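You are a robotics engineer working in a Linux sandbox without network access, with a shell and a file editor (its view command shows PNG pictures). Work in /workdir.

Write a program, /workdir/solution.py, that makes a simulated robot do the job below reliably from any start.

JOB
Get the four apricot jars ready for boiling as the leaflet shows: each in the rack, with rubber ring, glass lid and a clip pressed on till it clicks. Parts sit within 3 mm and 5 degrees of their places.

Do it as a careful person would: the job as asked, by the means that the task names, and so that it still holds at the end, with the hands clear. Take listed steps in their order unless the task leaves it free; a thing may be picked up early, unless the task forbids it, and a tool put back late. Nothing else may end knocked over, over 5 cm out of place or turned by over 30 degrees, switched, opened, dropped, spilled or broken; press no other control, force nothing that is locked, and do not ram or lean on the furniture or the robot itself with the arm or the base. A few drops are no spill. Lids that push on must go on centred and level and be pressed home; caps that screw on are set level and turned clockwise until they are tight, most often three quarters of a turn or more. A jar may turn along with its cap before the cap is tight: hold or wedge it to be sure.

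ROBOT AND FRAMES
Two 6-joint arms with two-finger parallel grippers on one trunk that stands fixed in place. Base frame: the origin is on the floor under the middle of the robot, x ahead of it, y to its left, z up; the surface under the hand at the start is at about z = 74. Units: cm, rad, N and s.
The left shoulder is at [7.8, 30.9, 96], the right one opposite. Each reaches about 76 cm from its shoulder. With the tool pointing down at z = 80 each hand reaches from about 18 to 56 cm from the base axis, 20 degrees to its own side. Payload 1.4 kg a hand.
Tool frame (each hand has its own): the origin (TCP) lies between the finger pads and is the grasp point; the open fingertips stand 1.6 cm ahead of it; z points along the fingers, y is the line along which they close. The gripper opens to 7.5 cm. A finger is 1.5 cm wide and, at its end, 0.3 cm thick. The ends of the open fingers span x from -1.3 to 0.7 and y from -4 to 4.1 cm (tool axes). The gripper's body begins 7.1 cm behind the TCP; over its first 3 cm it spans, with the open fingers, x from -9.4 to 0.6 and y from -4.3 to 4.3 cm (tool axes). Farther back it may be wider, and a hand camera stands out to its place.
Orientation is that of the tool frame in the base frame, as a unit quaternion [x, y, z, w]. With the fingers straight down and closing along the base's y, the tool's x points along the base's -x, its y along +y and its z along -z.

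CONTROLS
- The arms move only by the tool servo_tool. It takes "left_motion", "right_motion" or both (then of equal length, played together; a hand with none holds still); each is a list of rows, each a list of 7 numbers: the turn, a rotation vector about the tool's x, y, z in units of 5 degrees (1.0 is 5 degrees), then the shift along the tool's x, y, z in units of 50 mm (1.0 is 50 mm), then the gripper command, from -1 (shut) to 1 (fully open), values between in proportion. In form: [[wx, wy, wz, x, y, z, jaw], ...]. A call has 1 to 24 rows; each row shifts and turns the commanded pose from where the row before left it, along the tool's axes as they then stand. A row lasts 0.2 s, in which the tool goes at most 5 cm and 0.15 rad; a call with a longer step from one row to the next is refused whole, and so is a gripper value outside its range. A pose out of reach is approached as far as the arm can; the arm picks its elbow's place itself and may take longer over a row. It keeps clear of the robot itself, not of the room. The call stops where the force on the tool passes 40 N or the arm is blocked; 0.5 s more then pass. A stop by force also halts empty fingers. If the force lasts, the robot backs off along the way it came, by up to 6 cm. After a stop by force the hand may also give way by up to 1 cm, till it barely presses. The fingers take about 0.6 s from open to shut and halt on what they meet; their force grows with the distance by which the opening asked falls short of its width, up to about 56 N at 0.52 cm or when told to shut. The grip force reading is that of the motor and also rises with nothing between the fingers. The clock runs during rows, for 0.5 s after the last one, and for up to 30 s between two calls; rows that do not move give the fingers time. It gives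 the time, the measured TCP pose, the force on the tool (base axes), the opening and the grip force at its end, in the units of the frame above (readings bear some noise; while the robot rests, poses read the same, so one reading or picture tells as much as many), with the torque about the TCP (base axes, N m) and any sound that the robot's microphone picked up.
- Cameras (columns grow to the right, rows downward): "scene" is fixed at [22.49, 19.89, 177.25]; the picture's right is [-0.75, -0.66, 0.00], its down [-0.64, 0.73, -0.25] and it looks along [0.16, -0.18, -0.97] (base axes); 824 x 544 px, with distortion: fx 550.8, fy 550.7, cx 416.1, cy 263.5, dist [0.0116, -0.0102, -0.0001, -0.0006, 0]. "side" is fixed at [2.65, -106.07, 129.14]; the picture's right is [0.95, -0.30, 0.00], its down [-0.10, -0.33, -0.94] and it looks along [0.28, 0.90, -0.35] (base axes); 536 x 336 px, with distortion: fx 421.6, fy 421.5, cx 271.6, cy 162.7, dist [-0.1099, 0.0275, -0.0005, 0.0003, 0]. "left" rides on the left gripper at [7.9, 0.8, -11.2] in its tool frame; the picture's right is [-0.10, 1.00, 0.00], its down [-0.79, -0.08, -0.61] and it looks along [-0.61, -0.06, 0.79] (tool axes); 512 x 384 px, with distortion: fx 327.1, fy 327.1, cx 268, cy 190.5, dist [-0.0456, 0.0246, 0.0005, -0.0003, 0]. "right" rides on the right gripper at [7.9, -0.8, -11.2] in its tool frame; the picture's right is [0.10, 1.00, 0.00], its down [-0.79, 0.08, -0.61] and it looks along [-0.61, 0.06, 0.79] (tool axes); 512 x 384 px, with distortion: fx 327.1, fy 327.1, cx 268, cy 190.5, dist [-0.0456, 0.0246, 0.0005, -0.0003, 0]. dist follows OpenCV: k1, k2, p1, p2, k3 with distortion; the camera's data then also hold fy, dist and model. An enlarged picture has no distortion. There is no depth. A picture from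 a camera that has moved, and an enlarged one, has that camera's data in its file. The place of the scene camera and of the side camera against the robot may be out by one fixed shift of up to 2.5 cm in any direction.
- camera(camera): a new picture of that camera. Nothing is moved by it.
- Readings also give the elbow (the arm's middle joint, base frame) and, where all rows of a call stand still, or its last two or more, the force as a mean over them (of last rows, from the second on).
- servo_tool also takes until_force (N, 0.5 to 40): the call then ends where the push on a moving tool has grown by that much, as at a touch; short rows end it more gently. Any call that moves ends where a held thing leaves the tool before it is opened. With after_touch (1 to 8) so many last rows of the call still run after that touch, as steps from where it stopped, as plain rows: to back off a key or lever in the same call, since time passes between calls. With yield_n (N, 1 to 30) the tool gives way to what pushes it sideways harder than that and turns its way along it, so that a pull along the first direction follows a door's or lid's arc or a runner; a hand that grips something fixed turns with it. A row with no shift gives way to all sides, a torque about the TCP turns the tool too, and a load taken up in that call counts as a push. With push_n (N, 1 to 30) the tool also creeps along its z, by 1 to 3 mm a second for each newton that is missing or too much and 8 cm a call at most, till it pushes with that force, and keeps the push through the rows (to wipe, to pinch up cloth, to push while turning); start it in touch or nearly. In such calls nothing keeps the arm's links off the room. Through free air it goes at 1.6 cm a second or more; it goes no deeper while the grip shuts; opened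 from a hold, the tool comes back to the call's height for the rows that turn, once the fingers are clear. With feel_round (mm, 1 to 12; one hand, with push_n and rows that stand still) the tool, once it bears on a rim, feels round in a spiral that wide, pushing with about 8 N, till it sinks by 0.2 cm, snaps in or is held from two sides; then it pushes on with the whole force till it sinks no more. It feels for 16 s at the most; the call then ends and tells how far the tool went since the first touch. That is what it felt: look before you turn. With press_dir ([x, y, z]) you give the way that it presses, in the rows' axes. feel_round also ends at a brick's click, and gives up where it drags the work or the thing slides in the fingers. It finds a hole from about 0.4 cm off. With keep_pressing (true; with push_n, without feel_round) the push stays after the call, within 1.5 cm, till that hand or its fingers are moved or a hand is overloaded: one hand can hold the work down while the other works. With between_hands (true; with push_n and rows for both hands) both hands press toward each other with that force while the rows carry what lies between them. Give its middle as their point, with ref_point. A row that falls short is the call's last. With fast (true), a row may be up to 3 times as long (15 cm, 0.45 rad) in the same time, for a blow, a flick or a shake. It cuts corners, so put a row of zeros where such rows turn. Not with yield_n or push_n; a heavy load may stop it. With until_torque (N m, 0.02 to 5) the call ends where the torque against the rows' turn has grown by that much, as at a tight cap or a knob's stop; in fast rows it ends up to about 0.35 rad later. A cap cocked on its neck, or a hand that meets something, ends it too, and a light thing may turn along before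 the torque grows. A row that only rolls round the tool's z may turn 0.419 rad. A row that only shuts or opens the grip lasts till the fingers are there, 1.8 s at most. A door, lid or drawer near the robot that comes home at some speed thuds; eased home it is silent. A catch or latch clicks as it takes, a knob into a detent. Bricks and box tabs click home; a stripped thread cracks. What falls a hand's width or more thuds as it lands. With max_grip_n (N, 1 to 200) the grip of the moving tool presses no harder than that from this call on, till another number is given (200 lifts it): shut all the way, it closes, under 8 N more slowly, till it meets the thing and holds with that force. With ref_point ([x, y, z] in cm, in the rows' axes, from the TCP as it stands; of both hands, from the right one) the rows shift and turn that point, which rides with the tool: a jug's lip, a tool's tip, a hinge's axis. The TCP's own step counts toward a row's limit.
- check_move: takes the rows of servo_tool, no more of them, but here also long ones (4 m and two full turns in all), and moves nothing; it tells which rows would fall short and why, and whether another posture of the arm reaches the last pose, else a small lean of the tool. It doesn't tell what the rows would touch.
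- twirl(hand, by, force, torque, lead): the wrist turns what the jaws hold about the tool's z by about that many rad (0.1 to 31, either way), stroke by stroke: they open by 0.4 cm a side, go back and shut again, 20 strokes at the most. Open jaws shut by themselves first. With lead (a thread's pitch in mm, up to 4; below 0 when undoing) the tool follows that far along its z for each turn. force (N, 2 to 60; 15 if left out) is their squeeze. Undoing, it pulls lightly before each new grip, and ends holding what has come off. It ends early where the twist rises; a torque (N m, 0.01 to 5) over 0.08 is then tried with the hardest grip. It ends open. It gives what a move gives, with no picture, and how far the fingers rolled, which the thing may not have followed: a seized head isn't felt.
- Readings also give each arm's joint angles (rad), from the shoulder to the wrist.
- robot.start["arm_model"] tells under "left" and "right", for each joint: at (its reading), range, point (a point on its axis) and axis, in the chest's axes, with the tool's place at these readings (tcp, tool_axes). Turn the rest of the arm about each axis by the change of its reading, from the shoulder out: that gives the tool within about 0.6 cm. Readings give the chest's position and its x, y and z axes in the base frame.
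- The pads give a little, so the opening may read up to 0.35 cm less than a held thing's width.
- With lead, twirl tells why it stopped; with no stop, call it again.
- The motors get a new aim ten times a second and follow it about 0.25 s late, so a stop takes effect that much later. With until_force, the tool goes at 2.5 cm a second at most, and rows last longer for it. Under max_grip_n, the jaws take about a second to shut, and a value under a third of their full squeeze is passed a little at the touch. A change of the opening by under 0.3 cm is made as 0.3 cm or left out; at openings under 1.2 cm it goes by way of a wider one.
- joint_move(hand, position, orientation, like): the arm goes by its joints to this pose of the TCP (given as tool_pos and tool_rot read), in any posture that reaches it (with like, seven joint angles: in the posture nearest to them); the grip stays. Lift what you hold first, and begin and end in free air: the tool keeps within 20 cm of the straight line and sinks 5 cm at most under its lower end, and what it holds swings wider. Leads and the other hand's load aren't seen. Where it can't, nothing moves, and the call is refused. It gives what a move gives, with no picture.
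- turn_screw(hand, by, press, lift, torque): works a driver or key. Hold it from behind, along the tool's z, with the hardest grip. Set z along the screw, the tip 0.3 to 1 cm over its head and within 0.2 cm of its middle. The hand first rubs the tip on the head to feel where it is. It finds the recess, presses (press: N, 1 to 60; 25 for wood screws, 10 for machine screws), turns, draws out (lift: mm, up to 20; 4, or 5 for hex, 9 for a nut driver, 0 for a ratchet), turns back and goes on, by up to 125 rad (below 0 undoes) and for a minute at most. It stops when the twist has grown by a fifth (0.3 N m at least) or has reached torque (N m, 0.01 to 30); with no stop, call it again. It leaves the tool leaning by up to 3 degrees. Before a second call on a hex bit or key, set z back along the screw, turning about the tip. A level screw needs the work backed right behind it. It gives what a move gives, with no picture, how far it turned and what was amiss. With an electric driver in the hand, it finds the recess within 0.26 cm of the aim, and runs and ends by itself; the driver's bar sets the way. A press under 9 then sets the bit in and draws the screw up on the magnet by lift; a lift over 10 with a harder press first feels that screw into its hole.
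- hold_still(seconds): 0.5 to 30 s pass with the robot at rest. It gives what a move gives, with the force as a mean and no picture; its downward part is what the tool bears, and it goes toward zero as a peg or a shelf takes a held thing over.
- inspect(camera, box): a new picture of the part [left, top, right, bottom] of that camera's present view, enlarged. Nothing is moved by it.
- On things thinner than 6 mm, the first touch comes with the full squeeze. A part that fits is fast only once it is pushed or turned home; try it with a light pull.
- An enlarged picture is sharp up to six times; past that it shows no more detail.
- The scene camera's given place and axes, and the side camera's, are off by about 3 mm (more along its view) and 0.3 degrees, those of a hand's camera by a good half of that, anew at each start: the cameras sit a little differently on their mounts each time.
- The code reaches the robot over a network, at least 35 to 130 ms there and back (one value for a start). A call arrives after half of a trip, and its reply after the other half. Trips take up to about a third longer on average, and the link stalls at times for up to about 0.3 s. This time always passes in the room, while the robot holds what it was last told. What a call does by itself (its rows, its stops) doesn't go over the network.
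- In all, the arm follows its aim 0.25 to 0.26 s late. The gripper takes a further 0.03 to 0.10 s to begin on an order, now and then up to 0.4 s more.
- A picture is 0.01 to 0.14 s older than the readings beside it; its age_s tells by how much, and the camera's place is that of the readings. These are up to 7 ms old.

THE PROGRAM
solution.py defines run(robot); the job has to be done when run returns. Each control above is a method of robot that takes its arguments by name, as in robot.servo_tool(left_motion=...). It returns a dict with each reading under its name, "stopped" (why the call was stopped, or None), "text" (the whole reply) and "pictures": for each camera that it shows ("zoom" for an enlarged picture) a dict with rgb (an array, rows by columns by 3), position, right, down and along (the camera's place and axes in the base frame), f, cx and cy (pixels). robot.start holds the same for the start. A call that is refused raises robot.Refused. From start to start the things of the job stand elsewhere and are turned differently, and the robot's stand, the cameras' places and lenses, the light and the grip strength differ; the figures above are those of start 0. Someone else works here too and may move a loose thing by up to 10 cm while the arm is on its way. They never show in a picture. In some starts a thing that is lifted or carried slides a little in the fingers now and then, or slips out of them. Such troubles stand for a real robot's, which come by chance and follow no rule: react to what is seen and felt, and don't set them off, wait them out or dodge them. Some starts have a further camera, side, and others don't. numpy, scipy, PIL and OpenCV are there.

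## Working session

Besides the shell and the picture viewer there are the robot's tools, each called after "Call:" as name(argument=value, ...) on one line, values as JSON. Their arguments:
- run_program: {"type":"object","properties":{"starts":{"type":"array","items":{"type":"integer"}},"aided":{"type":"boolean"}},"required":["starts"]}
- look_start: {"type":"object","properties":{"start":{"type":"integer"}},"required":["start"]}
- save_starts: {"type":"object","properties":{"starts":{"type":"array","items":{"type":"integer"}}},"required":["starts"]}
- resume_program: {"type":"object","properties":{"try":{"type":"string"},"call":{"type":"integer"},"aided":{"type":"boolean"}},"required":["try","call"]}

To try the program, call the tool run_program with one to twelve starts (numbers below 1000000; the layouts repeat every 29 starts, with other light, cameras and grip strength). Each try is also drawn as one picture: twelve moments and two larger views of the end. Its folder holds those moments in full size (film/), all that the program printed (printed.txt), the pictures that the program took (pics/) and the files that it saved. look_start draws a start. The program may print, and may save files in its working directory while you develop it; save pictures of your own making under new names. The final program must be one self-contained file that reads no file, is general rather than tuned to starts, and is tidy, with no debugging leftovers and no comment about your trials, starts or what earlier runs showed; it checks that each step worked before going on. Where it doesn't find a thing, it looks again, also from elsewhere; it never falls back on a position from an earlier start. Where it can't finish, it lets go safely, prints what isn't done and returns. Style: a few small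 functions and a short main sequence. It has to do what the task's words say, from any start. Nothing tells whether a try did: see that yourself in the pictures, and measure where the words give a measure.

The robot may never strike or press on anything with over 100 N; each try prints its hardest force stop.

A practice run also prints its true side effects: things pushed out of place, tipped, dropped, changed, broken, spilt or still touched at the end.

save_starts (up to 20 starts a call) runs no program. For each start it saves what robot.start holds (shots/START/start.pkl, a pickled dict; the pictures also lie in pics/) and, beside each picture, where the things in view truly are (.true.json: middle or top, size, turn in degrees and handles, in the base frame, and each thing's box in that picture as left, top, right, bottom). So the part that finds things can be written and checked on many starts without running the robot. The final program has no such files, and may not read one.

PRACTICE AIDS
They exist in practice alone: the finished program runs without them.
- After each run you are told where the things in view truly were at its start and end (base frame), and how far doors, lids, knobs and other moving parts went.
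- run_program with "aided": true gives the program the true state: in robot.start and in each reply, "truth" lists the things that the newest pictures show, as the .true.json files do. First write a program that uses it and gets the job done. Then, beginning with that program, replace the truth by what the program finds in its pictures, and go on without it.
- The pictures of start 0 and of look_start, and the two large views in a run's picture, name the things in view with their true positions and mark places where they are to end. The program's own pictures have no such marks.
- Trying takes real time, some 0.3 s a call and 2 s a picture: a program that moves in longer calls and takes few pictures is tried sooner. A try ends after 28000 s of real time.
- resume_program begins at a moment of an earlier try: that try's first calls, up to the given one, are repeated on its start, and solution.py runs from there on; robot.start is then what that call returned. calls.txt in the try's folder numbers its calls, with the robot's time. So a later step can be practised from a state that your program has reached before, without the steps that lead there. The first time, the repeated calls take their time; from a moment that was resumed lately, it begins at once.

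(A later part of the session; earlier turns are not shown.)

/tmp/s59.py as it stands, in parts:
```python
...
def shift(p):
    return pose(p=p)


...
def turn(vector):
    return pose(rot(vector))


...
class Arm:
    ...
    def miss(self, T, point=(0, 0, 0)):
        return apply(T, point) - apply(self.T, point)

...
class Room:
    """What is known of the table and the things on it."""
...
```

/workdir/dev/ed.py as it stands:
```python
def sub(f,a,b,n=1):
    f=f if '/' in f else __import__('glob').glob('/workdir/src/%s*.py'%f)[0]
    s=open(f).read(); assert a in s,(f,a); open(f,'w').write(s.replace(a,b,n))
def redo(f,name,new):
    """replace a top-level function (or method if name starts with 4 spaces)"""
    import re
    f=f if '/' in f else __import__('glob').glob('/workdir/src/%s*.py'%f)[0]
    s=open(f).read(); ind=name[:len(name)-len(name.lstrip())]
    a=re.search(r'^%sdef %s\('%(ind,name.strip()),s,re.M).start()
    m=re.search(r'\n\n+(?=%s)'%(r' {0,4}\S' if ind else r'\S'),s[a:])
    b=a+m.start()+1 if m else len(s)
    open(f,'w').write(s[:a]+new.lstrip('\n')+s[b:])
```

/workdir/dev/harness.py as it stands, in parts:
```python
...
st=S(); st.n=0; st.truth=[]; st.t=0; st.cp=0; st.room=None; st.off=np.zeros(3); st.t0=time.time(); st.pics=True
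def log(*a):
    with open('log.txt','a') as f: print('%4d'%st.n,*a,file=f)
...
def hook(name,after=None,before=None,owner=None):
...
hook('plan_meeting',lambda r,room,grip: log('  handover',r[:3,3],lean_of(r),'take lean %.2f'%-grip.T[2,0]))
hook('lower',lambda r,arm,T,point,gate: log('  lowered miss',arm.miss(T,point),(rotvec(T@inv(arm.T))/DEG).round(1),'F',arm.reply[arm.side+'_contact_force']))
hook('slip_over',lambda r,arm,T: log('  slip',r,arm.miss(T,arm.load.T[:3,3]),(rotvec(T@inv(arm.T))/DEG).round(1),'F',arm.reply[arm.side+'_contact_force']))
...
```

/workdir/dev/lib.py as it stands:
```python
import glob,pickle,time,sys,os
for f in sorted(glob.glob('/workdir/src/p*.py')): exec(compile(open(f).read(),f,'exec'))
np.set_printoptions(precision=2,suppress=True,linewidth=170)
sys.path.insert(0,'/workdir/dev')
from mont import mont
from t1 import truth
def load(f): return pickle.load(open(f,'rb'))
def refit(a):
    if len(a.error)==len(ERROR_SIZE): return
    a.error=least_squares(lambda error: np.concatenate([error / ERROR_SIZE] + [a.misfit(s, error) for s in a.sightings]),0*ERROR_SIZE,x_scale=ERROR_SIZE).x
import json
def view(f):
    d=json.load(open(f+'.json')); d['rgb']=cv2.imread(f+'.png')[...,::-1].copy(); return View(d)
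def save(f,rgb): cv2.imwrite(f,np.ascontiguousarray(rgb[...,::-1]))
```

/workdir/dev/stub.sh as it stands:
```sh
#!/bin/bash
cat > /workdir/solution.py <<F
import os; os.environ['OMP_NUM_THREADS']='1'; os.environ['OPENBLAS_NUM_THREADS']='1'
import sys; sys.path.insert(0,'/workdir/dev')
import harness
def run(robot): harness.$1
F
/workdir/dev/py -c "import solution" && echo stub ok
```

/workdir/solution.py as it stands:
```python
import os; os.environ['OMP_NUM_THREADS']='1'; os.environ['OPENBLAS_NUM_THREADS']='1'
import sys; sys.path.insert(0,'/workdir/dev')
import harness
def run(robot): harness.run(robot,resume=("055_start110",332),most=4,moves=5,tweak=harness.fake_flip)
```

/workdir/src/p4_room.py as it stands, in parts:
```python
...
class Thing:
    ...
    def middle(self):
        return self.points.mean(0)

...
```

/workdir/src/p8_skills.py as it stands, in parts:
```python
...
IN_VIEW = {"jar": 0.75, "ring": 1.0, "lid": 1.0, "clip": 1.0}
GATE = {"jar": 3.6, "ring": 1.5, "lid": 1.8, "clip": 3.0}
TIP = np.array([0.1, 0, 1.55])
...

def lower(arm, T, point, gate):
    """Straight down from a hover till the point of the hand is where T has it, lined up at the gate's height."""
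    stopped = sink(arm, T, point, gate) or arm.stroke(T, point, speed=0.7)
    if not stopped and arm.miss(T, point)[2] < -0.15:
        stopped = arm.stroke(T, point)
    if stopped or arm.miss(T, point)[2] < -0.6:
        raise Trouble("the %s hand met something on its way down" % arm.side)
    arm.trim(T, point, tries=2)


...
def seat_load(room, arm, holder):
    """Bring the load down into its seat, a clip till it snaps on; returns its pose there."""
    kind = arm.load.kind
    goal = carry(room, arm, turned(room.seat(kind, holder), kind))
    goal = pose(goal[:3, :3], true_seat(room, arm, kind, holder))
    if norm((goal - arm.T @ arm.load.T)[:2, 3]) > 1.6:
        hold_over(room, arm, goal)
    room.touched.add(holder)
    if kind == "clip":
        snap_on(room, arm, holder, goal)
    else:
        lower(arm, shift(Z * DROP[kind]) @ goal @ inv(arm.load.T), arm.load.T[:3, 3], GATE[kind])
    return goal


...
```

Call:
resume_program(try="055_start110", call=332, aided=true)

```text
start 110: the program ran to its end; ended at 674 s after 152 calls; force stops 0; side effects: none; picture: runs/060_start110/film.png
truly, at the start (base frame, cm): boiling rack middle [40.0, 19.0, 76.4], turned -90.0 degrees; apricot jar middle [23.8, 38.7, 79.0], turned -90.0 degrees; rubber ring middle [23.8, 48.5, 75.9], turned -90.0 degrees; glass lid middle [23.6, 0.6, 75.4], turned -88.0 degrees; apricot jar middle [31.6, 38.7, 79.0], turned -90.0 degrees; rubber ring middle [31.6, 48.5, 75.9], turned -90.0 degrees; glass lid middle [31.4, 0.8, 75.4], turned -88.0 degrees; apricot jar middle [39.4, 38.7, 79.0], turned -90.0 degrees; rubber ring middle [39.4, 48.5, 75.9], turned -90.0 degrees; glass lid middle [39.2, 1.0, 75.4], turned -88.0 degrees; apricot jar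 middle [47.6, 40.2, 79.0], turned 7.0 degrees; rubber ring middle [47.2, 48.5, 75.9], turned -90.0 degrees; glass lid middle [54.0, 1.1, 74.6], turned 118.0 degrees; spring clip middle [19.0, -7.4, 75.4], turned -132.0 degrees; spring clip middle [30.5, -12.3, 75.6], turned 162.0 degrees; spring clip middle [40.1, -8.0, 75.6], turned -149.0 degrees
truly, at the end (base frame, cm): boiling rack middle [40.0, 19.0, 76.4], turned -90.0 degrees; apricot jar middle [35.0, 24.0, 79.1], turned -91.0 degrees; rubber ring middle [34.9, 24.0, 82.5], turned -175.0 degrees; glass lid middle [34.9, 24.0, 83.3], turned -42.0 degrees; apricot jar middle [34.9, 13.9, 79.1], turned -150.0 degrees; rubber ring middle [34.9, 13.9, 82.5], turned -112.0 degrees; glass lid middle [45.2, 14.0, 83.3], turned -69.0 degrees; apricot jar middle [45.1, 14.0, 79.1], turned -121.0 degrees; rubber ring middle [45.1, 24.2, 82.5], turned -113.0 degrees; glass lid middle [34.9, 14.0, 83.3], turned -67.0 degrees; apricot jar middle [45.1, 24.1, 79.1], turned -22.0 degrees; rubber ring middle [45.2, 14.0, 82.5], turned -123.0 degrees; glass lid middle [45.0, 24.2, 83.3], turned 120.0 degrees; spring clip middle [19.0, -7.3, 75.4], turned -132.0 degrees; spring clip middle [30.5, -12.3, 75.6], turned 162.0 degrees; spring clip middle [40.1, -8.0, 75.6], turned -149.0 degrees
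```

```bash
cd /workdir; grep -v "     f " runs/060_start110/log.txt | cut -c1-170 | head -70
```

```text
 332 FAKE FLIP [39.19  2.98 75.91]
 332 PLAN lid 0 right [39.2  3.  75.9] tilt 178 yaw 45 lean 20 r4.9 t 0 cpu 1
 338   see approach   lid  s0.38 d [ 0.07 -0.19 -0.53] r4 tilt 175.5 err [-0.    0.03  0.1 ] T 0 
 345   see pick       lid  s0.38 d [ 0.07  0.07 -0.16] r4 tilt 178.8 err [ 0.06  0.09 -0.06] T 0 
 352   lowered miss [ 0.06  0.02 -0.07] [-0.8 -0.9 -0. ] F [-1.3, -2.4, 1.9]
 353   hold right 5.72 miss [ 0.02 -0.06 -0.1 ]
 354    STOP stopped in row 4 (right hand): the held thing left the tool; the commanded pose is now the measured one
 356   load lid #5 s0.23 (0.06) w3.10 d [ 0. -0.  0.] r [ 0. -0. -0.] tilt 178.9
 356 TROUBLE/PRINT a lid has slipped in the fingers
 362 rack [40.08 20.76 74.9 ] 90.0 [0.06 1.76 0.  ]
 370 SURVEY [('jar', 0, 0), ('ring', 0, 0), ('lid', 4, 0), ('clip', 4, 0)]
 372 PLAN lid 0 left [31.5  2.8 76.2] tilt 2 yaw -47 lean 13 r9.7 to [45.1 15.8 83.3] yaw -30 lean 14 t 521 cpu 9
 376   see approach   lid  s0.58 d [ 0.04 -0.25 -0.74] r4 tilt 1.4 err [ 0.03 -0.03 -0.09] T 0 
 379   see pick       lid  s0.51 d [-0.11 -0.17 -0.  ] r1 tilt 1.0 err [-0.07 -0.2  -0.09] T 0 
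 387   lowered miss [ 0.06 -0.15 -0.07] [ 0.6 -0.2 -0.2] F [-1.2, 0.8, 1.8]
 388   hold left 5.72 miss [-0.2   0.21 -0.16]
 391   load lid #0 s0.48 (0.48) w5.72 d [-0.07 -0.01 -0.11] r [-0.  2.  2.] tilt 4.1 err [-0.02 -0.07 -0.12] T 5
 392   see true_seat  ring s0.64 d [ 0.16 -0.1  -0.07] r0 tilt 0.2 err [-0.03 -0.09 -0.02] T 0 
 392   seat d [ 0.16 -0.1  -0.07]
 399   lowered miss [-0.01  0.03 -0.01] [-0.4 -0.7 -0.1] F [0.2, -0.1, 0.2]
 403   see install    lid  s0.52 d [0.06 0.09 0.07] r0 tilt 0.2 err [ 0.03 -0.01 -0.  ] T 0 
 403   DONE lid true off [0.1 0.  4.2] tilt 0 yaw 
 403 PLAN lid 2 left [53.9  3.  75.4] tilt 1 yaw -17 lean 20 r9.6 to [45.1 25.8 83.3] yaw 0 lean 20 t 567 cpu 13
 406   see approach   lid  s0.61 d [ 0.23 -0.28 -0.78] r4 tilt 0.8 err [ 0.04 -0.09 -0.11] T 0 
 413   see pick       lid  s0.56 d [0.02 0.01 0.06] r2 tilt 1.0 err [ 0.07 -0.08 -0.05] T 0 
 416   lowered miss [ 0.06 -0.02 -0.02] [-0.4  0.3 -0.5] F [-3.5, 2.4, 3.1]
 417   hold left 5.72 miss [ 0.07  0.07 -0.  ]
 420   load lid #0 s0.46 (0.46) w5.72 d [ 0.04 -0.01  0.07] r [-0.  1. -0.] tilt 4.6 err [ 0.04 -0.13 -0.11] T 5
 421   see true_seat  ring s0.72 d [ 0.14  0.13 -0.01] r2 tilt 0.1 err [ 0.05 -0.07  0.04] T 0 
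 421   seat d [ 0.14  0.13 -0.01]
 426   lowered miss [0.05 0.04 0.18] [ 0.7 -0.3  0. ] F [-2.6, -0.5, 0.0]
 429   see install    lid  s0.50 d [-0.34  0.03  0.06] r2 tilt 0.3 err [-0.19 -0.04  0.05] T 0 
 429   DONE lid true off [-0.1  0.1  4.2] tilt 0 yaw 
 429 PLAN lid 1 left [38.9  2.8 76.2] tilt 2 yaw -45 lean 6 r9.5 to [35.1 15.8 83.3] yaw -30 lean 9 t 601 cpu 17
 432   see approach   lid  s0.60 d [ 0.06 -0.3  -0.82] r5 tilt 1.1 err [-0.01 -0.08 -0.15] T 0 
 436   see pick       lid  s0.54 d [0.05 0.08 0.06] r2 tilt 1.5 err [ 0.04 -0.   -0.09] T 0 
 440   lowered miss [ 0.1  -0.03 -0.1 ] [-1.1  0.4  0. ] F [-0.1, -0.6, 0.2]
 441   hold left 5.72 miss [ 0.02  0.03 -0.13]
 444   load lid #0 s0.41 (0.41) w5.72 d [-0.12  0.01 -0.01] r [ 0.  1. -0.] tilt 6.1 err [ 0.04 -0.06 -0.11] T 6
 445   see true_seat  ring s0.57 d [-0.02 -0.1  -0.02] r1 tilt 0.3 err [ 0.09 -0.    0.03] T 0 
 445   seat d [-0.02 -0.1  -0.02]
 450   lowered miss [ 0.04 -0.01  0.1 ] [-0.5 -0.8 -0.1] F [-2.0, 0.5, -0.1]
 453   see install    lid  s0.48 d [-0.22  0.07 -0.  ] r1 tilt 0.3 err [-0.13 -0.03 -0.02] T 0 
 453   DONE lid true off [0.  0.1 4.2] tilt 0 yaw 
 453 PLAN lid 3 left [23.7  2.6 76.2] tilt 1 yaw -61 lean 15 r8.9 to [35.1 25.8 83.3] yaw -15 lean 14 t 633 cpu 19
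 456   see approach   lid  s0.57 d [-0.24 -0.12 -0.55] r1 tilt 2.2 err [-0.18  0.07  0.1 ] T 0 
 463   see pick       lid  s0.60 d [0.09 0.04 0.04] r3 tilt 0.7 err [-0.09  0.11  0.15] T 0 
 470   lowered miss [ 0.06 -0.03  0.03] [-0.1  0.2  0. ] F [-0.1, -0.8, 0.4]
 471   hold left 5.72 miss [0.05 0.03 0.04]
 474   load lid #0 s0.42 (0.42) w5.64 d [-0.12 -0.    0.62] r [-0. -4.  1.] tilt 10.7 err [-0.13 -0.   -0.02] T 5
 476   see true_seat  ring s0.51 d [-0.22 -0.09 -0.08] r1 tilt 1.1 err [-0.11 -0.09 -0.03] T 0 
 476   seat d [-0.22 -0.09 -0.08]
 478   load lid #0 s0.44 (0.44) w5.64 d [-0.09 -0.01  0.04] r [ 0.  3. -1.] tilt 3.4 err [-0.07 -0.05 -0.01] T 1
 481   lowered miss [ 0.   -0.05 -0.07] [-0.3  0.1  0.1] F [-1.9, 0.7, 0.1]
 484   see install    lid  s0.30 d [-0.    0.02  0.37] r45 tilt 12.7 err [-0.11 -0.07  0.29] T 0 
 484   ASKEW lid
 484 END t 674 cpu 21 wall 746
```

```bash
cd /workdir && cat >> dev/harness.py <<'E'
def fake_flip(room):
    st.faked=False
    loose=Room.loose
    Room.loose=lambda s,k: [t for t in loose(s,k) if not getattr(t,'spare',0)] or loose(s,k)
    def fake(room,*a):
        lids=loose(room,'lid')
        if st.faked or any(map(overturned,lids)) or not lids: return
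        th=min(lids,key=lambda t:norm(t.middle[:2]-(42,-5))); th.T=th.T@turn(X*np.pi); log('FAKE FLIP',th.middle)
        for t in lids: t.spare=t is not th
    hook('advance',before=fake); hook('hand_over',lambda r,*a: setattr(st,'faked',True))
E
dev/stub.sh 'run(robot,resume=("055_start111",337),most=4,moves=4,tweak=harness.fake_flip)'
```

```text
stub ok
```

Call:
resume_program(try="055_start111", call=337, aided=true)

```text
start 111: the program ran to its end; ended at 753 s after 178 calls; force stops 0; side effects: none; picture: runs/061_start111/film.png
truly, at the start (base frame, cm): boiling rack middle [41.9, 14.5, 76.4], turned 173.0 degrees; apricot jar middle [23.8, 33.7, 79.0], turned -90.0 degrees; rubber ring middle [23.8, 43.5, 75.9], turned -90.0 degrees; glass lid middle [23.7, -3.5, 75.4], turned 82.0 degrees; apricot jar middle [31.6, 33.7, 79.0], turned -90.0 degrees; rubber ring middle [31.6, 43.5, 75.9], turned -90.0 degrees; glass lid middle [31.6, -5.5, 75.4], turned -90.0 degrees; apricot jar middle [39.4, 33.7, 79.0], turned -90.0 degrees; rubber ring middle [39.4, 43.5, 75.9], turned -90.0 degrees; glass lid middle [39.4, -5.5, 75.4], turned -90.0 degrees; apricot jar middle [47.2, 33.7, 79.0], turned -90.0 degrees; rubber ring middle [47.2, 43.5, 75.9], turned -90.0 degrees; glass lid middle [53.2, -7.1, 75.1], turned 114.0 degrees; spring clip middle [41.6, -24.1, 74.8], turned 158.0 degrees; spring clip middle [35.4, -13.0, 75.6], turned 26.0 degrees; spring clip middle [28.1, -24.4, 74.8], turned -139.0 degrees
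truly, at the end (base frame, cm): boiling rack middle [42.0, 14.5, 76.4], turned 173.0 degrees; apricot jar middle [37.7, 20.2, 79.1], turned -146.0 degrees; rubber ring middle [37.7, 20.2, 82.5], turned 152.0 degrees; glass lid middle [23.7, -3.5, 75.4], turned 82.0 degrees; apricot jar middle [36.4, 10.3, 79.1], turned -162.0 degrees; rubber ring middle [36.4, 10.2, 82.5], turned -138.0 degrees; glass lid middle [47.6, 19.0, 83.3], turned -57.0 degrees; apricot jar middle [47.6, 18.9, 79.1], turned -111.0 degrees; rubber ring middle [47.6, 19.0, 82.5], turned -117.0 degrees; glass lid middle [46.4, 8.9, 83.3], turned 89.0 degrees; apricot jar middle [46.4, 8.9, 79.1], turned -112.0 degrees; rubber ring middle [46.4, 8.9, 82.5], turned -126.0 degrees; glass lid middle [53.2, -7.1, 75.1], turned 115.0 degrees; spring clip middle [41.6, -24.1, 74.8], turned 158.0 degrees; spring clip middle [35.4, -13.1, 75.6], turned 26.0 degrees; spring clip middle [28.1, -24.4, 74.8], turned -139.0 degrees
```

```bash
cd /workdir; grep -v "     f " runs/061_start111/log.txt | cut -c1-170 | head -80; ls runs/061_start111/ov
```

```text
 337 FAKE FLIP [38.77 -6.4  75.3 ]
 337 PLAN lid 2 right [38.8 -6.4 75.3] tilt 179 yaw 41 lean 20 r5.0 t 0 cpu 1
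 342   see approach   lid  s0.39 d [0.08 0.05 0.66] r2 tilt 178.1 err [-0.12  0.16  0.68] T 0 
 349   see pick       lid  s0.38 d [-0.15 -0.29  0.35] r1 tilt 177.8 err [-0.27 -0.13  1.03] T 0 
 354   lowered miss [-0.11 -0.06  0.06] [ 0.3  1.  -0.1] F [0.8, 0.7, 0.0]
 355   MISSED width 0.0 F [-1.2, 0.1, 0.7]
 357 TROUBLE/PRINT the fingers missed a lid
 363 rack [41.49 13.5  74.9 ] -7.7 [-0.43 -1.01  0.  ]
 371 SURVEY [('jar', 0, 0), ('ring', 0, 0), ('lid', 4, 0), ('clip', 4, 0)]
 372 FAKE FLIP [38.09 -4.5  75.29]
 372 PLAN lid 2 right [38.1 -4.5 75.3] tilt 179 yaw 42 lean 19 r4.9 t 529 cpu 5
 375   see approach   lid  s0.36 d [0.37 0.24 0.25] r4 tilt 175.5 err [0.19 0.35 0.26] T 0 
 379   see pick       lid  s0.49 d [-0.16 -0.22 -0.28] r5 tilt 178.8 err [ 0.03  0.13 -0.02] T 0 
 384   lowered miss [0.03 0.08 0.02] [0.7 0.5 0.1] F [-0.4, 0.2, 1.1]
 385   hold right 5.71 miss [-0.03 -0.09 -0.01]
 387   load lid #0 s0.48 (0.48) w5.71 d [ 0.05 -0.01 -0.02] r [-1. -1. -2.] tilt 179.1 err [-0.11  0.01 -0.02] T 1
 387   handover [39.13 13.8  98.96] yaw 2 lean 91 take lean 0.25
 390   load lid #0 s0.44 (0.44) w5.71 d [-0.    0.    0.01] r [-0.  0. -0.] tilt 90.6 err [-0.02  0.11  0.05] T 90
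 394   see hand_over  lid  s0.34 d [ 0.15 -0.06 -0.21] r2 tilt 90.8 err [ 0.03  0.15 -0.26] T 90 
 402   see hand_over  lid  s0.38 d [ 0.06 -0.19 -0.03] r3 tilt 89.5 err [ 0.09 -0.04 -0.29] T 90 
 408   lowered miss [-0.04 -0.04  0.07] [ 0.4 -0.9 -0. ] F [-0.1, -1.1, 1.6]
 409   hold left 5.71 miss [ 0.12 -0.01  0.19]
 417   load lid #0 s0.46 (0.46) w5.71 d [ 0.18 -0.   -0.06] r [ 0.  1. -3.] tilt 5.1 err [-0.02 -0.02  0.03] T 175
 418   see true_seat  ring s0.69 d [0.03 0.04 0.01] r2 tilt 0.4 err [-0.17  0.03  0.06] T 0 
 418   seat d [0.03 0.04 0.01]
 425   lowered miss [-0.04  0.07 -0.57] [ 0.4  0.4 -0.1] F [3.3, -0.5, 2.1]
 429   see install    lid  s0.48 d [-0.15 -0.06  0.86] r179 tilt 177.9 err [-0.12 -0.03  0.26] T 180 
 429   ASKEW lid
 429 PLAN lid 2 right [45.7  7.9 84. ] tilt 178 yaw 46 lean 25 r4.8 t 622 cpu 9
 434   see approach   lid  s0.45 d [ 0.05 -0.01 -0.15] r3 tilt 179.4 err [-0.07 -0.04  0.11] T 180 
 440   see pick       lid  s0.42 d [0.02 0.01 0.  ] r2 tilt 179.6 err [-0.05 -0.02  0.11] T 180 
 448   lowered miss [-0.03 -0.03 -0.  ] [ 0.1 -0.3 -0.1] F [-1.0, -0.1, -0.2]
 449   hold right 5.74 miss [0.05 0.11 0.07]
 451   load lid #0 s0.39 (0.39) w5.74 d [-0.13  0.02  0.09] r [ 1. -1.  2.] tilt 176.4 err [0.12 0.11 0.11] T 177
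 451   handover [32.39  9.89 98.98] yaw -182 lean 90 take lean 0.25
 454   load lid #0 s0.42 (0.42) w5.74 d [ 0.03  0.01 -0.04] r [-0.  1. -0.] tilt 91.0 err [0.12 0.19 0.06] T 91
 458   see hand_over  lid  s0.47 d [-0.14 -0.17 -0.31] r2 tilt 91.3 err [ 0.08  0.02 -0.15] T 91 
 464   see hand_over  lid  s0.48 d [-0.08  0.17 -0.04] r3 tilt 91.7 err [ 0.    0.19 -0.19] T 91 
 469   lowered miss [-0.    0.04  0.25] [5.1 0.1 0.4] F [-0.8, -0.5, 0.7]
 470   hold left 5.67 miss [-0.01  0.04  0.25]
 477   load lid #0 s0.53 (0.53) w5.67 d [-0.02  0.01  0.31] r [ 1. -1.  1.] tilt 7.2 err [-0.04 -0.02 -0.12] T 6
 478   see true_seat  ring s0.63 d [ 0.23  0.06 -0.02] r1 tilt 0.4 err [0.03 0.05 0.03] T 0 
 478   seat d [ 0.23  0.06 -0.02]
 486   lowered miss [ 0.01  0.07 -0.05] [-1.   0.9  0.3] F [-0.3, -0.1, -0.3]
 489   see install    lid  s0.54 d [0.02 0.01 0.2 ] r2 tilt 0.2 err [0.05 0.06 0.18] T 0 
 489   DONE lid true off [0.  0.  4.2] tilt 0 yaw 
 489 PLAN lid 3 left [31.  -6.4 75.5] tilt 1 yaw -47 lean 21 r9.6 to [47.1 17.8 83.3] yaw -8 lean 20 t 718 cpu 15
 492   see approach   lid  s0.56 d [ 0.14 -0.25 -0.01] r3 tilt 0.6 err [-0.01 -0.04 -0.05] T 0 
 495   see pick       lid  s0.59 d [-0.06  0.08 -0.04] r2 tilt 0.7 err [-0.07  0.04 -0.09] T 0 
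 500   lowered miss [ 0.03  0.08 -0.17] [-0.4  1.   0.2] F [0.1, -0.5, 0.4]
 501   hold left 5.71 miss [-0.07 -0.03 -0.17]
 504   load lid #0 s0.44 (0.44) w5.71 d [-0.06 -0.02 -0.04] r [-0.  1.  3.] tilt 4.4 err [-0.   -0.11 -0.08] T 4
 505   see true_seat  ring s0.69 d [ 0.16  0.15 -0.05] r2 tilt 0.3 err [ 0.01 -0.05 -0.  ] T 0 
 505   seat d [ 0.16  0.15 -0.05]
 512   lowered miss [ 0.07  0.06 -0.03] [ 0.4 -0.1 -0.3] F [-1.0, 0.0, -1.7]
 515   see install    lid  s0.46 d [-0.27  0.03  0.13] r1 tilt 0.9 err [-0.16 -0.02  0.08] T 0 
 515   DONE lid true off [0.  0.1 4.2] tilt 0 yaw 
 515 END t 753 cpu 16 wall 723
0342_approach_lid.jpg
0349_pick_lid.jpg
0355_missed.jpg
0375_approach_lid.jpg
0379_pick_lid.jpg
0387_load_lid.jpg
0390_load_lid.jpg
0394_hand_over_lid.jpg
0402_hand_over_lid.jpg
0417_load_lid.jpg
0418_true_seat_ring.jpg
0429_install_lid.jpg
0434_approach_lid.jpg
0440_pick_lid.jpg
0451_load_lid.jpg
0454_load_lid.jpg
0458_hand_over_lid.jpg
0464_hand_over_lid.jpg
0477_load_lid.jpg
0478_true_seat_ring.jpg
0489_install_lid.jpg
0492_approach_lid.jpg
0495_pick_lid.jpg
0504_load_lid.jpg
0505_true_seat_ring.jpg
0515_install_lid.jpg
```

```bash
cd /workdir && cat > tmp/e.py <<'E'
from ed import *
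sub('p8','''def lower(arm, T, point, gate):
    """Straight down from a hover till the point of the hand is where T has it, lined up at the gate's height."""''','''def lower(arm, T, point, gate, short=0.6):
    """Straight down from a hover till the point of the hand is where T has it, lined up at the gate's height."""''')
sub('p8','''    if stopped or arm.miss(T, point)[2] < -0.6:''','''    if stopped or arm.miss(T, point)[2] < -short:''')
sub('p8','''        lower(arm, shift(Z * DROP[kind]) @ goal @ inv(arm.load.T), arm.load.T[:3, 3], GATE[kind])''','''        lower(arm, shift(Z * DROP[kind]) @ goal @ inv(arm.load.T), arm.load.T[:3, 3], GATE[kind], SHORT[kind])''')
sub('p8','''GATE = {"jar": 3.6,''','''SHORT = {"jar": 0.6, "ring": 0.6, "lid": 0.9}
GATE = {"jar": 3.6,''')
E
dev/py tmp/e.py; sed -i "s/hook('lower',lambda r,arm,T,point,gate:/hook('lower',lambda r,arm,T,point,*a:/" dev/harness.py; dev/py dev/dry.py 5 | tail -3; dev/stub.sh 'run(robot,most=12,trace=False)'; df -h /workdir | tail -1
```

```text
-- 5 {'moves': 16, 'calls': 392, 'rows': 1643} 22s
stub ok
/dev/vda        252G   12G   70G  15% /
```

Call:
run_program(starts=[1005,1006,1007,1008,1011], aided=true)

```text
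start 1005: the program ran to its end; ended at 1633 s after 1085 calls; force stops 0; side effects: none; picture: runs/062_start1005/film.png
truly, at the start (base frame, cm): boiling rack middle [56.6, 25.3, 76.4], turned -92.0 degrees; apricot jar middle [37.2, 45.4, 79.0], turned -114.0 degrees; rubber ring middle [38.8, 53.5, 75.9], turned -90.0 degrees; glass lid middle [37.0, 7.7, 75.3], turned 65.0 degrees; apricot jar middle [46.6, 43.7, 79.0], turned -90.0 degrees; rubber ring middle [46.6, 53.5, 75.9], turned -90.0 degrees; glass lid middle [46.6, 4.5, 75.4], turned -90.0 degrees; apricot jar middle [54.4, 43.7, 79.0], turned -90.0 degrees; rubber ring middle [54.4, 53.5, 75.9], turned -90.0 degrees; glass lid middle [54.4, 4.5, 75.4], turned -90.0 degrees; apricot jar middle [65.6, 46.3, 79.0], turned -91.0 degrees; rubber ring middle [62.2, 53.5, 75.9], turned -90.0 degrees; glass lid middle [66.7, 1.1, 75.2], turned -90.0 degrees; spring clip middle [55.0, -14.6, 74.8], turned -22.0 degrees; spring clip middle [47.3, -13.7, 75.7], turned 101.0 degrees; spring clip middle [47.4, -5.1, 75.6], turned 176.0 degrees
truly, at the end (base frame, cm): boiling rack middle [56.6, 25.3, 76.4], turned -92.0 degrees; apricot jar middle [61.5, 20.1, 79.1], turned -162.0 degrees; rubber ring middle [51.5, 20.6, 82.5], turned -128.0 degrees; glass lid middle [51.6, 20.6, 83.3], turned 85.0 degrees; apricot jar middle [61.9, 30.1, 79.1], turned -110.0 degrees; rubber ring middle [61.8, 30.1, 82.5], turned -115.0 degrees; glass lid middle [61.8, 30.1, 83.3], turned -59.0 degrees; apricot jar middle [51.5, 20.5, 79.1], turned -122.0 degrees; rubber ring middle [61.6, 20.1, 82.5], turned -130.0 degrees; glass lid middle [61.5, 20.1, 83.3], turned -75.0 degrees; apricot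 jar middle [51.9, 30.4, 79.1], turned -110.0 degrees; rubber ring middle [52.0, 30.4, 82.5], turned -102.0 degrees; glass lid middle [51.9, 30.4, 83.3], turned 41.0 degrees; spring clip middle [61.9, 30.1, 83.2], turned -91.0 degrees; spring clip middle [51.9, 30.4, 83.2], turned 88.0 degrees; spring clip middle [61.5, 20.1, 83.2], turned -92.0 degrees

start 1006: the program ran to its end; ended at 1220 s after 791 calls; force stops 0; side effects: none; picture: runs/062_start1006/film.png
truly, at the start (base frame, cm): boiling rack middle [48.5, 13.1, 76.4], turned -8.0 degrees; apricot jar middle [26.6, 35.8, 79.0], turned 164.0 degrees; rubber ring middle [28.4, 44.4, 75.9], turned -93.0 degrees; glass lid middle [28.5, -0.9, 75.3], turned -86.0 degrees; apricot jar middle [35.7, 34.2, 79.0], turned -93.0 degrees; rubber ring middle [36.2, 44.0, 75.9], turned -93.0 degrees; glass lid middle [36.6, -5.5, 75.4], turned -90.0 degrees; apricot jar middle [43.5, 33.8, 79.0], turned -93.0 degrees; rubber ring middle [44.0, 43.6, 75.9], turned -93.0 degrees; glass lid middle [44.4, -5.5, 75.4], turned -90.0 degrees; apricot jar middle [69.1, 42.6, 78.2], turned -21.0 degrees; rubber ring middle [51.8, 43.2, 75.9], turned -93.0 degrees; glass lid middle [53.3, -12.8, 75.4], turned 162.0 degrees; spring clip middle [41.9, -13.0, 75.6], turned 95.0 degrees; spring clip middle [33.1, -15.9, 75.6], turned -59.0 degrees; spring clip middle [44.9, -22.4, 75.3], turned 153.0 degrees
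truly, at the end (base frame, cm): boiling rack middle [48.5, 13.1, 76.4], turned -8.0 degrees; apricot jar middle [42.8, 8.7, 79.1], turned 32.0 degrees; rubber ring middle [44.3, 18.7, 82.5], turned 171.0 degrees; glass lid middle [54.2, 17.3, 83.3], turned -12.0 degrees; apricot jar middle [52.7, 7.5, 79.1], turned -122.0 degrees; rubber ring middle [42.8, 8.7, 82.5], turned -131.0 degrees; glass lid middle [52.7, 7.5, 83.3], turned -95.0 degrees; apricot jar middle [54.2, 17.3, 79.1], turned -126.0 degrees; rubber ring middle [54.2, 17.3, 82.5], turned -111.0 degrees; glass lid middle [42.7, 8.8, 83.3], turned -139.0 degrees; apricot jar middle [44.3, 18.7, 79.1], turned -62.0 degrees; rubber ring middle [52.7, 7.5, 82.5], turned -126.0 degrees; glass lid middle [44.3, 18.8, 83.3], turned -170.0 degrees; spring clip middle [42.8, 8.7, 83.2], turned 174.0 degrees; spring clip middle [54.2, 17.3, 83.2], turned 172.0 degrees; spring clip middle [52.7, 7.5, 83.2], turned 172.0 degrees

start 1007: the program ran to its end; ended at 1110 s after 733 calls; force stops 0; side effects: none; picture: runs/062_start1007/film.png
truly, at the start (base frame, cm): boiling rack middle [52.7, 20.6, 76.4], turned -90.0 degrees; apricot jar middle [36.5, 39.9, 79.0], turned 113.0 degrees; rubber ring middle [38.8, 48.5, 75.9], turned -90.0 degrees; glass lid middle [37.3, -1.5, 75.4], turned -117.0 degrees; apricot jar middle [46.9, 40.4, 79.0], turned -98.0 degrees; rubber ring middle [46.6, 48.5, 75.9], turned -90.0 degrees; glass lid middle [46.6, -0.5, 75.4], turned -90.0 degrees; apricot jar middle [54.4, 38.7, 79.0], turned -90.0 degrees; rubber ring middle [54.4, 48.5, 75.9], turned -90.0 degrees; glass lid middle [54.9, 1.7, 75.4], turned -14.0 degrees; apricot jar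 middle [70.6, 46.1, 78.2], turned 76.0 degrees; rubber ring middle [62.2, 48.5, 75.9], turned -90.0 degrees; glass lid middle [65.2, 2.6, 75.2], turned 5.0 degrees; spring clip middle [36.9, -14.6, 75.6], turned -81.0 degrees; spring clip middle [45.0, -8.9, 75.6], turned -104.0 degrees; spring clip middle [67.5, -15.9, 75.2], turned -125.0 degrees
truly, at the end (base frame, cm): boiling rack middle [52.7, 20.6, 76.4], turned -90.0 degrees; apricot jar middle [57.7, 25.6, 79.1], turned 97.0 degrees; rubber ring middle [47.8, 15.7, 82.5], turned -119.0 degrees; glass lid middle [57.8, 15.7, 83.3], turned -82.0 degrees; apricot jar middle [47.8, 15.7, 79.1], turned -129.0 degrees; rubber ring middle [57.7, 25.5, 82.5], turned -104.0 degrees; glass lid middle [47.8, 15.7, 83.3], turned -67.0 degrees; apricot jar middle [57.7, 15.6, 79.1], turned -110.0 degrees; rubber ring middle [57.7, 15.6, 82.5], turned -118.0 degrees; glass lid middle [57.6, 25.6, 83.3], turned 13.0 degrees; apricot jar middle [47.7, 25.8, 79.1], turned 56.0 degrees; rubber ring middle [47.6, 25.8, 82.5], turned -110.0 degrees; glass lid middle [47.6, 25.8, 83.3], turned 11.0 degrees; spring clip middle [47.8, 15.7, 83.2], turned -90.0 degrees; spring clip middle [57.7, 15.6, 83.2], turned -89.0 degrees; spring clip middle [47.7, 25.8, 83.2], turned -91.0 degrees

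start 1008: the program ran to its end; ended at 1115 s after 757 calls; force stops 0; side effects: none; picture: runs/062_start1008/film.png
truly, at the start (base frame, cm): boiling rack middle [40.9, 15.0, 76.4], turned -88.0 degrees; apricot jar middle [28.8, 33.7, 79.0], turned -90.0 degrees; rubber ring middle [28.8, 43.5, 75.9], turned -90.0 degrees; glass lid middle [25.8, -10.4, 75.4], turned 175.0 degrees; apricot jar middle [36.6, 33.7, 79.0], turned -90.0 degrees; rubber ring middle [36.6, 43.5, 75.9], turned -90.0 degrees; glass lid middle [36.6, -5.5, 75.4], turned -90.0 degrees; apricot jar middle [44.4, 33.7, 79.0], turned -90.0 degrees; rubber ring middle [44.4, 43.5, 75.9], turned -90.0 degrees; glass lid middle [44.9, -3.5, 75.4], turned -57.0 degrees; apricot jar middle [54.5, 33.5, 79.0], turned 29.0 degrees; rubber ring middle [52.2, 43.5, 75.9], turned -90.0 degrees; glass lid middle [57.5, -12.8, 75.1], turned 149.0 degrees; spring clip middle [41.9, -12.8, 75.6], turned -20.0 degrees; spring clip middle [33.8, -23.5, 75.2], turned -73.0 degrees; spring clip middle [26.7, -23.9, 74.8], turned -165.0 degrees
truly, at the end (base frame, cm): boiling rack middle [40.9, 15.0, 76.4], turned -88.0 degrees; apricot jar middle [35.7, 19.6, 79.1], turned -167.0 degrees; rubber ring middle [35.7, 19.6, 82.5], turned 160.0 degrees; glass lid middle [45.7, 20.0, 83.3], turned -94.0 degrees; apricot jar middle [36.2, 9.7, 79.1], turned -126.0 degrees; rubber ring middle [36.2, 9.7, 82.5], turned -138.0 degrees; glass lid middle [46.1, 10.0, 83.3], turned -77.0 degrees; apricot jar middle [45.7, 20.1, 79.1], turned -117.0 degrees; rubber ring middle [45.7, 20.0, 82.5], turned -123.0 degrees; glass lid middle [36.3, 9.7, 83.3], turned -64.0 degrees; apricot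 jar middle [46.1, 10.1, 79.1], turned 3.0 degrees; rubber ring middle [46.1, 10.0, 82.5], turned -134.0 degrees; glass lid middle [35.6, 19.6, 83.3], turned -168.0 degrees; spring clip middle [36.2, 9.7, 83.2], turned -87.0 degrees; spring clip middle [45.7, 20.1, 83.2], turned -88.0 degrees; spring clip middle [35.7, 19.6, 83.2], turned -88.0 degrees

start 1011: the program ran to its end; ended at 1121 s after 761 calls; force stops 0; side effects: none; picture: runs/062_start1011/film.png
truly, at the start (base frame, cm): boiling rack middle [51.2, 8.3, 76.4], turned -94.0 degrees; apricot jar middle [33.3, 29.5, 79.0], turned -92.0 degrees; rubber ring middle [33.6, 39.3, 75.9], turned -92.0 degrees; glass lid middle [29.3, -6.9, 75.1], turned -37.0 degrees; apricot jar middle [41.1, 29.3, 79.0], turned -92.0 degrees; rubber ring middle [41.4, 39.1, 75.9], turned -92.0 degrees; glass lid middle [41.6, -10.5, 75.4], turned -90.0 degrees; apricot jar middle [48.9, 29.0, 79.0], turned -92.0 degrees; rubber ring middle [49.2, 38.8, 75.9], turned -92.0 degrees; glass lid middle [49.4, -10.5, 75.4], turned -90.0 degrees; apricot jar middle [62.2, 27.6, 78.7], turned -78.0 degrees; rubber ring middle [57.0, 38.6, 75.9], turned -92.0 degrees; glass lid middle [57.2, -10.5, 75.4], turned -90.0 degrees; spring clip middle [35.8, -18.2, 75.6], turned -40.0 degrees; spring clip middle [59.1, -25.4, 75.7], turned 62.0 degrees; spring clip middle [36.5, -32.0, 74.8], turned -149.0 degrees
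truly, at the end (base frame, cm): boiling rack middle [51.2, 8.3, 76.4], turned -94.0 degrees; apricot jar middle [56.7, 12.9, 79.1], turned -110.0 degrees; rubber ring middle [46.7, 13.7, 82.5], turned -125.0 degrees; glass lid middle [56.6, 13.0, 83.3], turned 47.0 degrees; apricot jar middle [55.7, 2.9, 79.1], turned -110.0 degrees; rubber ring middle [45.8, 3.8, 82.5], turned -141.0 degrees; glass lid middle [55.7, 3.0, 83.3], turned -89.0 degrees; apricot jar middle [45.8, 3.7, 79.1], turned -122.0 degrees; rubber ring middle [56.7, 13.0, 82.5], turned -128.0 degrees; glass lid middle [45.8, 3.8, 83.3], turned -124.0 degrees; apricot jar middle [46.8, 13.7, 79.1], turned -99.0 degrees; rubber ring middle [55.7, 3.0, 82.5], turned -128.0 degrees; glass lid middle [46.7, 13.7, 83.3], turned -76.0 degrees; spring clip middle [56.7, 12.9, 83.2], turned -95.0 degrees; spring clip middle [45.8, 3.7, 83.2], turned -94.0 degrees; spring clip middle [55.7, 2.9, 83.2], turned -95.0 degrees
```

```bash
cd /workdir; for d in runs/062_*; do echo "== $d"; grep -E "TROUBLE|STOP|ASKEW|NUDGE|END|MISSED|slip False|SOUND" $d/log.txt | grep -v "snap" | cut -c1-150; grep -c "snap" $d/log.txt; grep "DONE" $d/log.txt | awk '{printf "%s ", $0; print ""}' | cut -c6-70 | tr '\n' ';' | sed 's/  */ /g; s/DONE//g; s/true off//g; s/yaw//g'; echo; done
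```

```text
== runs/062_start1005
 226   ASKEW ring
 226 NUDGE ring [59.59 19.24 83.36] tilt 13.1 uphill -21 ('left', 'yaw 62 lean 16')
 243 NUDGE ring [59.7  19.29 83.05] tilt 9.5 uphill -14 ('left', 'yaw 57 lean 25')
 258 NUDGE ring [59.88 19.21 83.27] tilt 9.6 uphill -15 ('left', 'yaw 58 lean 25')
 312   ASKEW ring
 312 NUDGE ring [60.04 29.23 83.25] tilt 9.9 uphill -3 ('left', 'yaw 72 lean 19')
 493 TROUBLE/PRINT the left hand cannot reach [65.7 -0.  76.3]
 516 TROUBLE/PRINT the left hand cannot reach [67.4 -2.  76. ]
 555 TROUBLE/PRINT the right hand cannot reach [66.7 -5.4 75.5]
 572 TROUBLE/PRINT the right hand cannot reach [66.6 -5.5 75.6]
 589 TROUBLE/PRINT the right hand cannot reach [66.7 -5.6 75.6]
 606 TROUBLE/PRINT the right hand cannot reach [66.7 -5.6 75.5]
 627 TROUBLE/PRINT the right hand cannot reach [67.  -5.2 75.5]
 644 TROUBLE/PRINT the right hand cannot reach [66.7 -5.5 75.6]
1085 TROUBLE/PRINT All four jars are ready for boiling.
1085 END t 1633 cpu 102 wall 1695
4
  jar  [-0.17 -0.07 -0. ] tilt 0  ;  jar  [-0.03 -0.07 -0. ] tilt 0  ;  jar  [-0.07 -0.03 -0. ] tilt 0  ;  jar  [ 0.07 -0.03 -0. ] tilt 0  ;  ring  [0. 0. 3.4] tilt 0  ;  ring  [0.1 0. 3.4] tilt 0  ;  lid  [-0.1 0. 4.2] tilt 0  ;  lid  [0.1 0. 4.2] tilt 0  ;  lid  [0.1 0. 4.2] tilt 0  ;  lid  [0. 0. 4.2] tilt 0  ;
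== runs/062_start1006
 343    STOP stopped in row 4 (left hand): the held thing left the tool; the commanded pose is now the measured one
 346 TROUBLE/PRINT a lid has slipped in the fingers
 587   slip False [-0.14  0.06 -2.28] [ 1.   1.5 -0.2] F [-3.4, 2.2, 2.2]
 791 TROUBLE/PRINT All four jars are ready for boiling.
 791 END t 1220 cpu 66 wall 1437
4
  jar  [-0.09 -0.08 -0. ] tilt 0  ;  jar  [ 0.08 -0.09 -0. ] tilt 0  ;  jar  [-0.08 -0.01 -0. ] tilt 0  ;  jar  [-0.01 -0.12 -0. ] tilt 0  ;  ring  [0. 0. 3.4] tilt 0  ;  ring  [0.1 0. 3.4] tilt 0  ;  ring  [0. 0. 3.4] tilt 0  ;  ring  [0. 0. 3.4] tilt 0  ;  lid  [0.1 0. 4.2] tilt 0  ;  lid  [0.1 0. 4.2] tilt 0  ;  lid  [0.1 0. 4.2] tilt 0  ;  lid  [-0.1 0.1 4.2] tilt 0  ;
== runs/062_start1007
 214   ASKEW ring
 214 NUDGE ring [57.82 16.76 83.09] tilt 11.0 uphill 3 ('left', 'yaw -88 lean 14')
 303   ASKEW ring
 303 NUDGE ring [47.86 16.6  83.06] tilt 10.9 uphill 46 ('left', 'yaw -45 lean 18')
 358   ASKEW ring
 667 TROUBLE/PRINT no clip can be taken
 733 TROUBLE/PRINT All four jars are ready for boiling.
 733 END t 1110 cpu 53 wall 1270
4
  jar  [-0.19 0.01 -0. ] tilt 0  ;  jar  [-0.01 0.01 -0. ] tilt 0  ;  jar  [-0.09 -0.01 -0. ] tilt 0  ;  jar  [ 0.09 0.09 -0. ] tilt 0  ;  ring  [0. 0. 3.4] tilt 0  ;  lid  [0.1 0. 4.2] tilt 0  ;  lid  [-0.1 0. 4.2] tilt 0  ;  lid  [0. 0. 4.2] tilt 0  ;  lid  [-0.1 0. 4.2] tilt 0  ;  clip  [0. 0. 6.9] tilt 1  -90.0 ;
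== runs/062_start1008
 239   ASKEW ring
 239 NUDGE ring [44.76 19.25 83.02] tilt 10.4 uphill -2 ('left', 'yaw -94 lean 13')
 327   ASKEW ring
 327 NUDGE ring [35.04 18.38 83.01] tilt 10.0 uphill 148 ('right', 'yaw 63 lean 34')
 757 TROUBLE/PRINT All four jars are ready for boiling.
 757 END t 1115 cpu 57 wall 1249
4
  jar  [-0.01 -0.22 -0. ] tilt 0  ;  jar  [ 0.02 -0.11 -0. ] tilt 0  ;  jar  [ 0.08 -0.09 -0. ] tilt 0  ;  jar  [ 0.11 -0.08 -0. ] tilt 0  ;  ring  [0. 0. 3.4] tilt 0  ;  ring  [0. 0. 3.4] tilt 0  ;  lid  [-0.1 -0.1 4.2] tilt 0  ;  lid  [ 0. -0.1 4.2] tilt 0  ;  lid  [0. 0. 4.2] tilt 0  ;  lid  [-0.1 -0.1 4.2] tilt 0  ;
== runs/062_start1011
 142 TROUBLE/PRINT a jar is not where it was seen
 574 TROUBLE/PRINT the right hand met something on its way down
 761 TROUBLE/PRINT All four jars are ready for boiling.
 761 END t 1121 cpu 63 wall 1277
4
  jar  [-0.06 0.1 -0. ] tilt 0  ;  jar  [-0. 0.04 -0. ] tilt 0  ;  jar  [ 0. 0.06 -0. ] tilt 0  ;  jar  [ 0.07 -0.1 -0. ] tilt 0  ;  ring  [ 0. -0.1 3.4] tilt 0  ;  ring  [ 0. -0.1 3.4] tilt 0  ;  ring  [0. 0. 3.4] tilt 0  ;  ring  [0. 0. 3.4] tilt 0  ;  lid  [0.1 0. 4.2] tilt 0  ;  lid  [0. 0. 4.2] tilt 0  ;  lid  [0. 0. 4.2] tilt 0  ;  lid  [-0.1 0. 4.2] tilt 0  ;
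```

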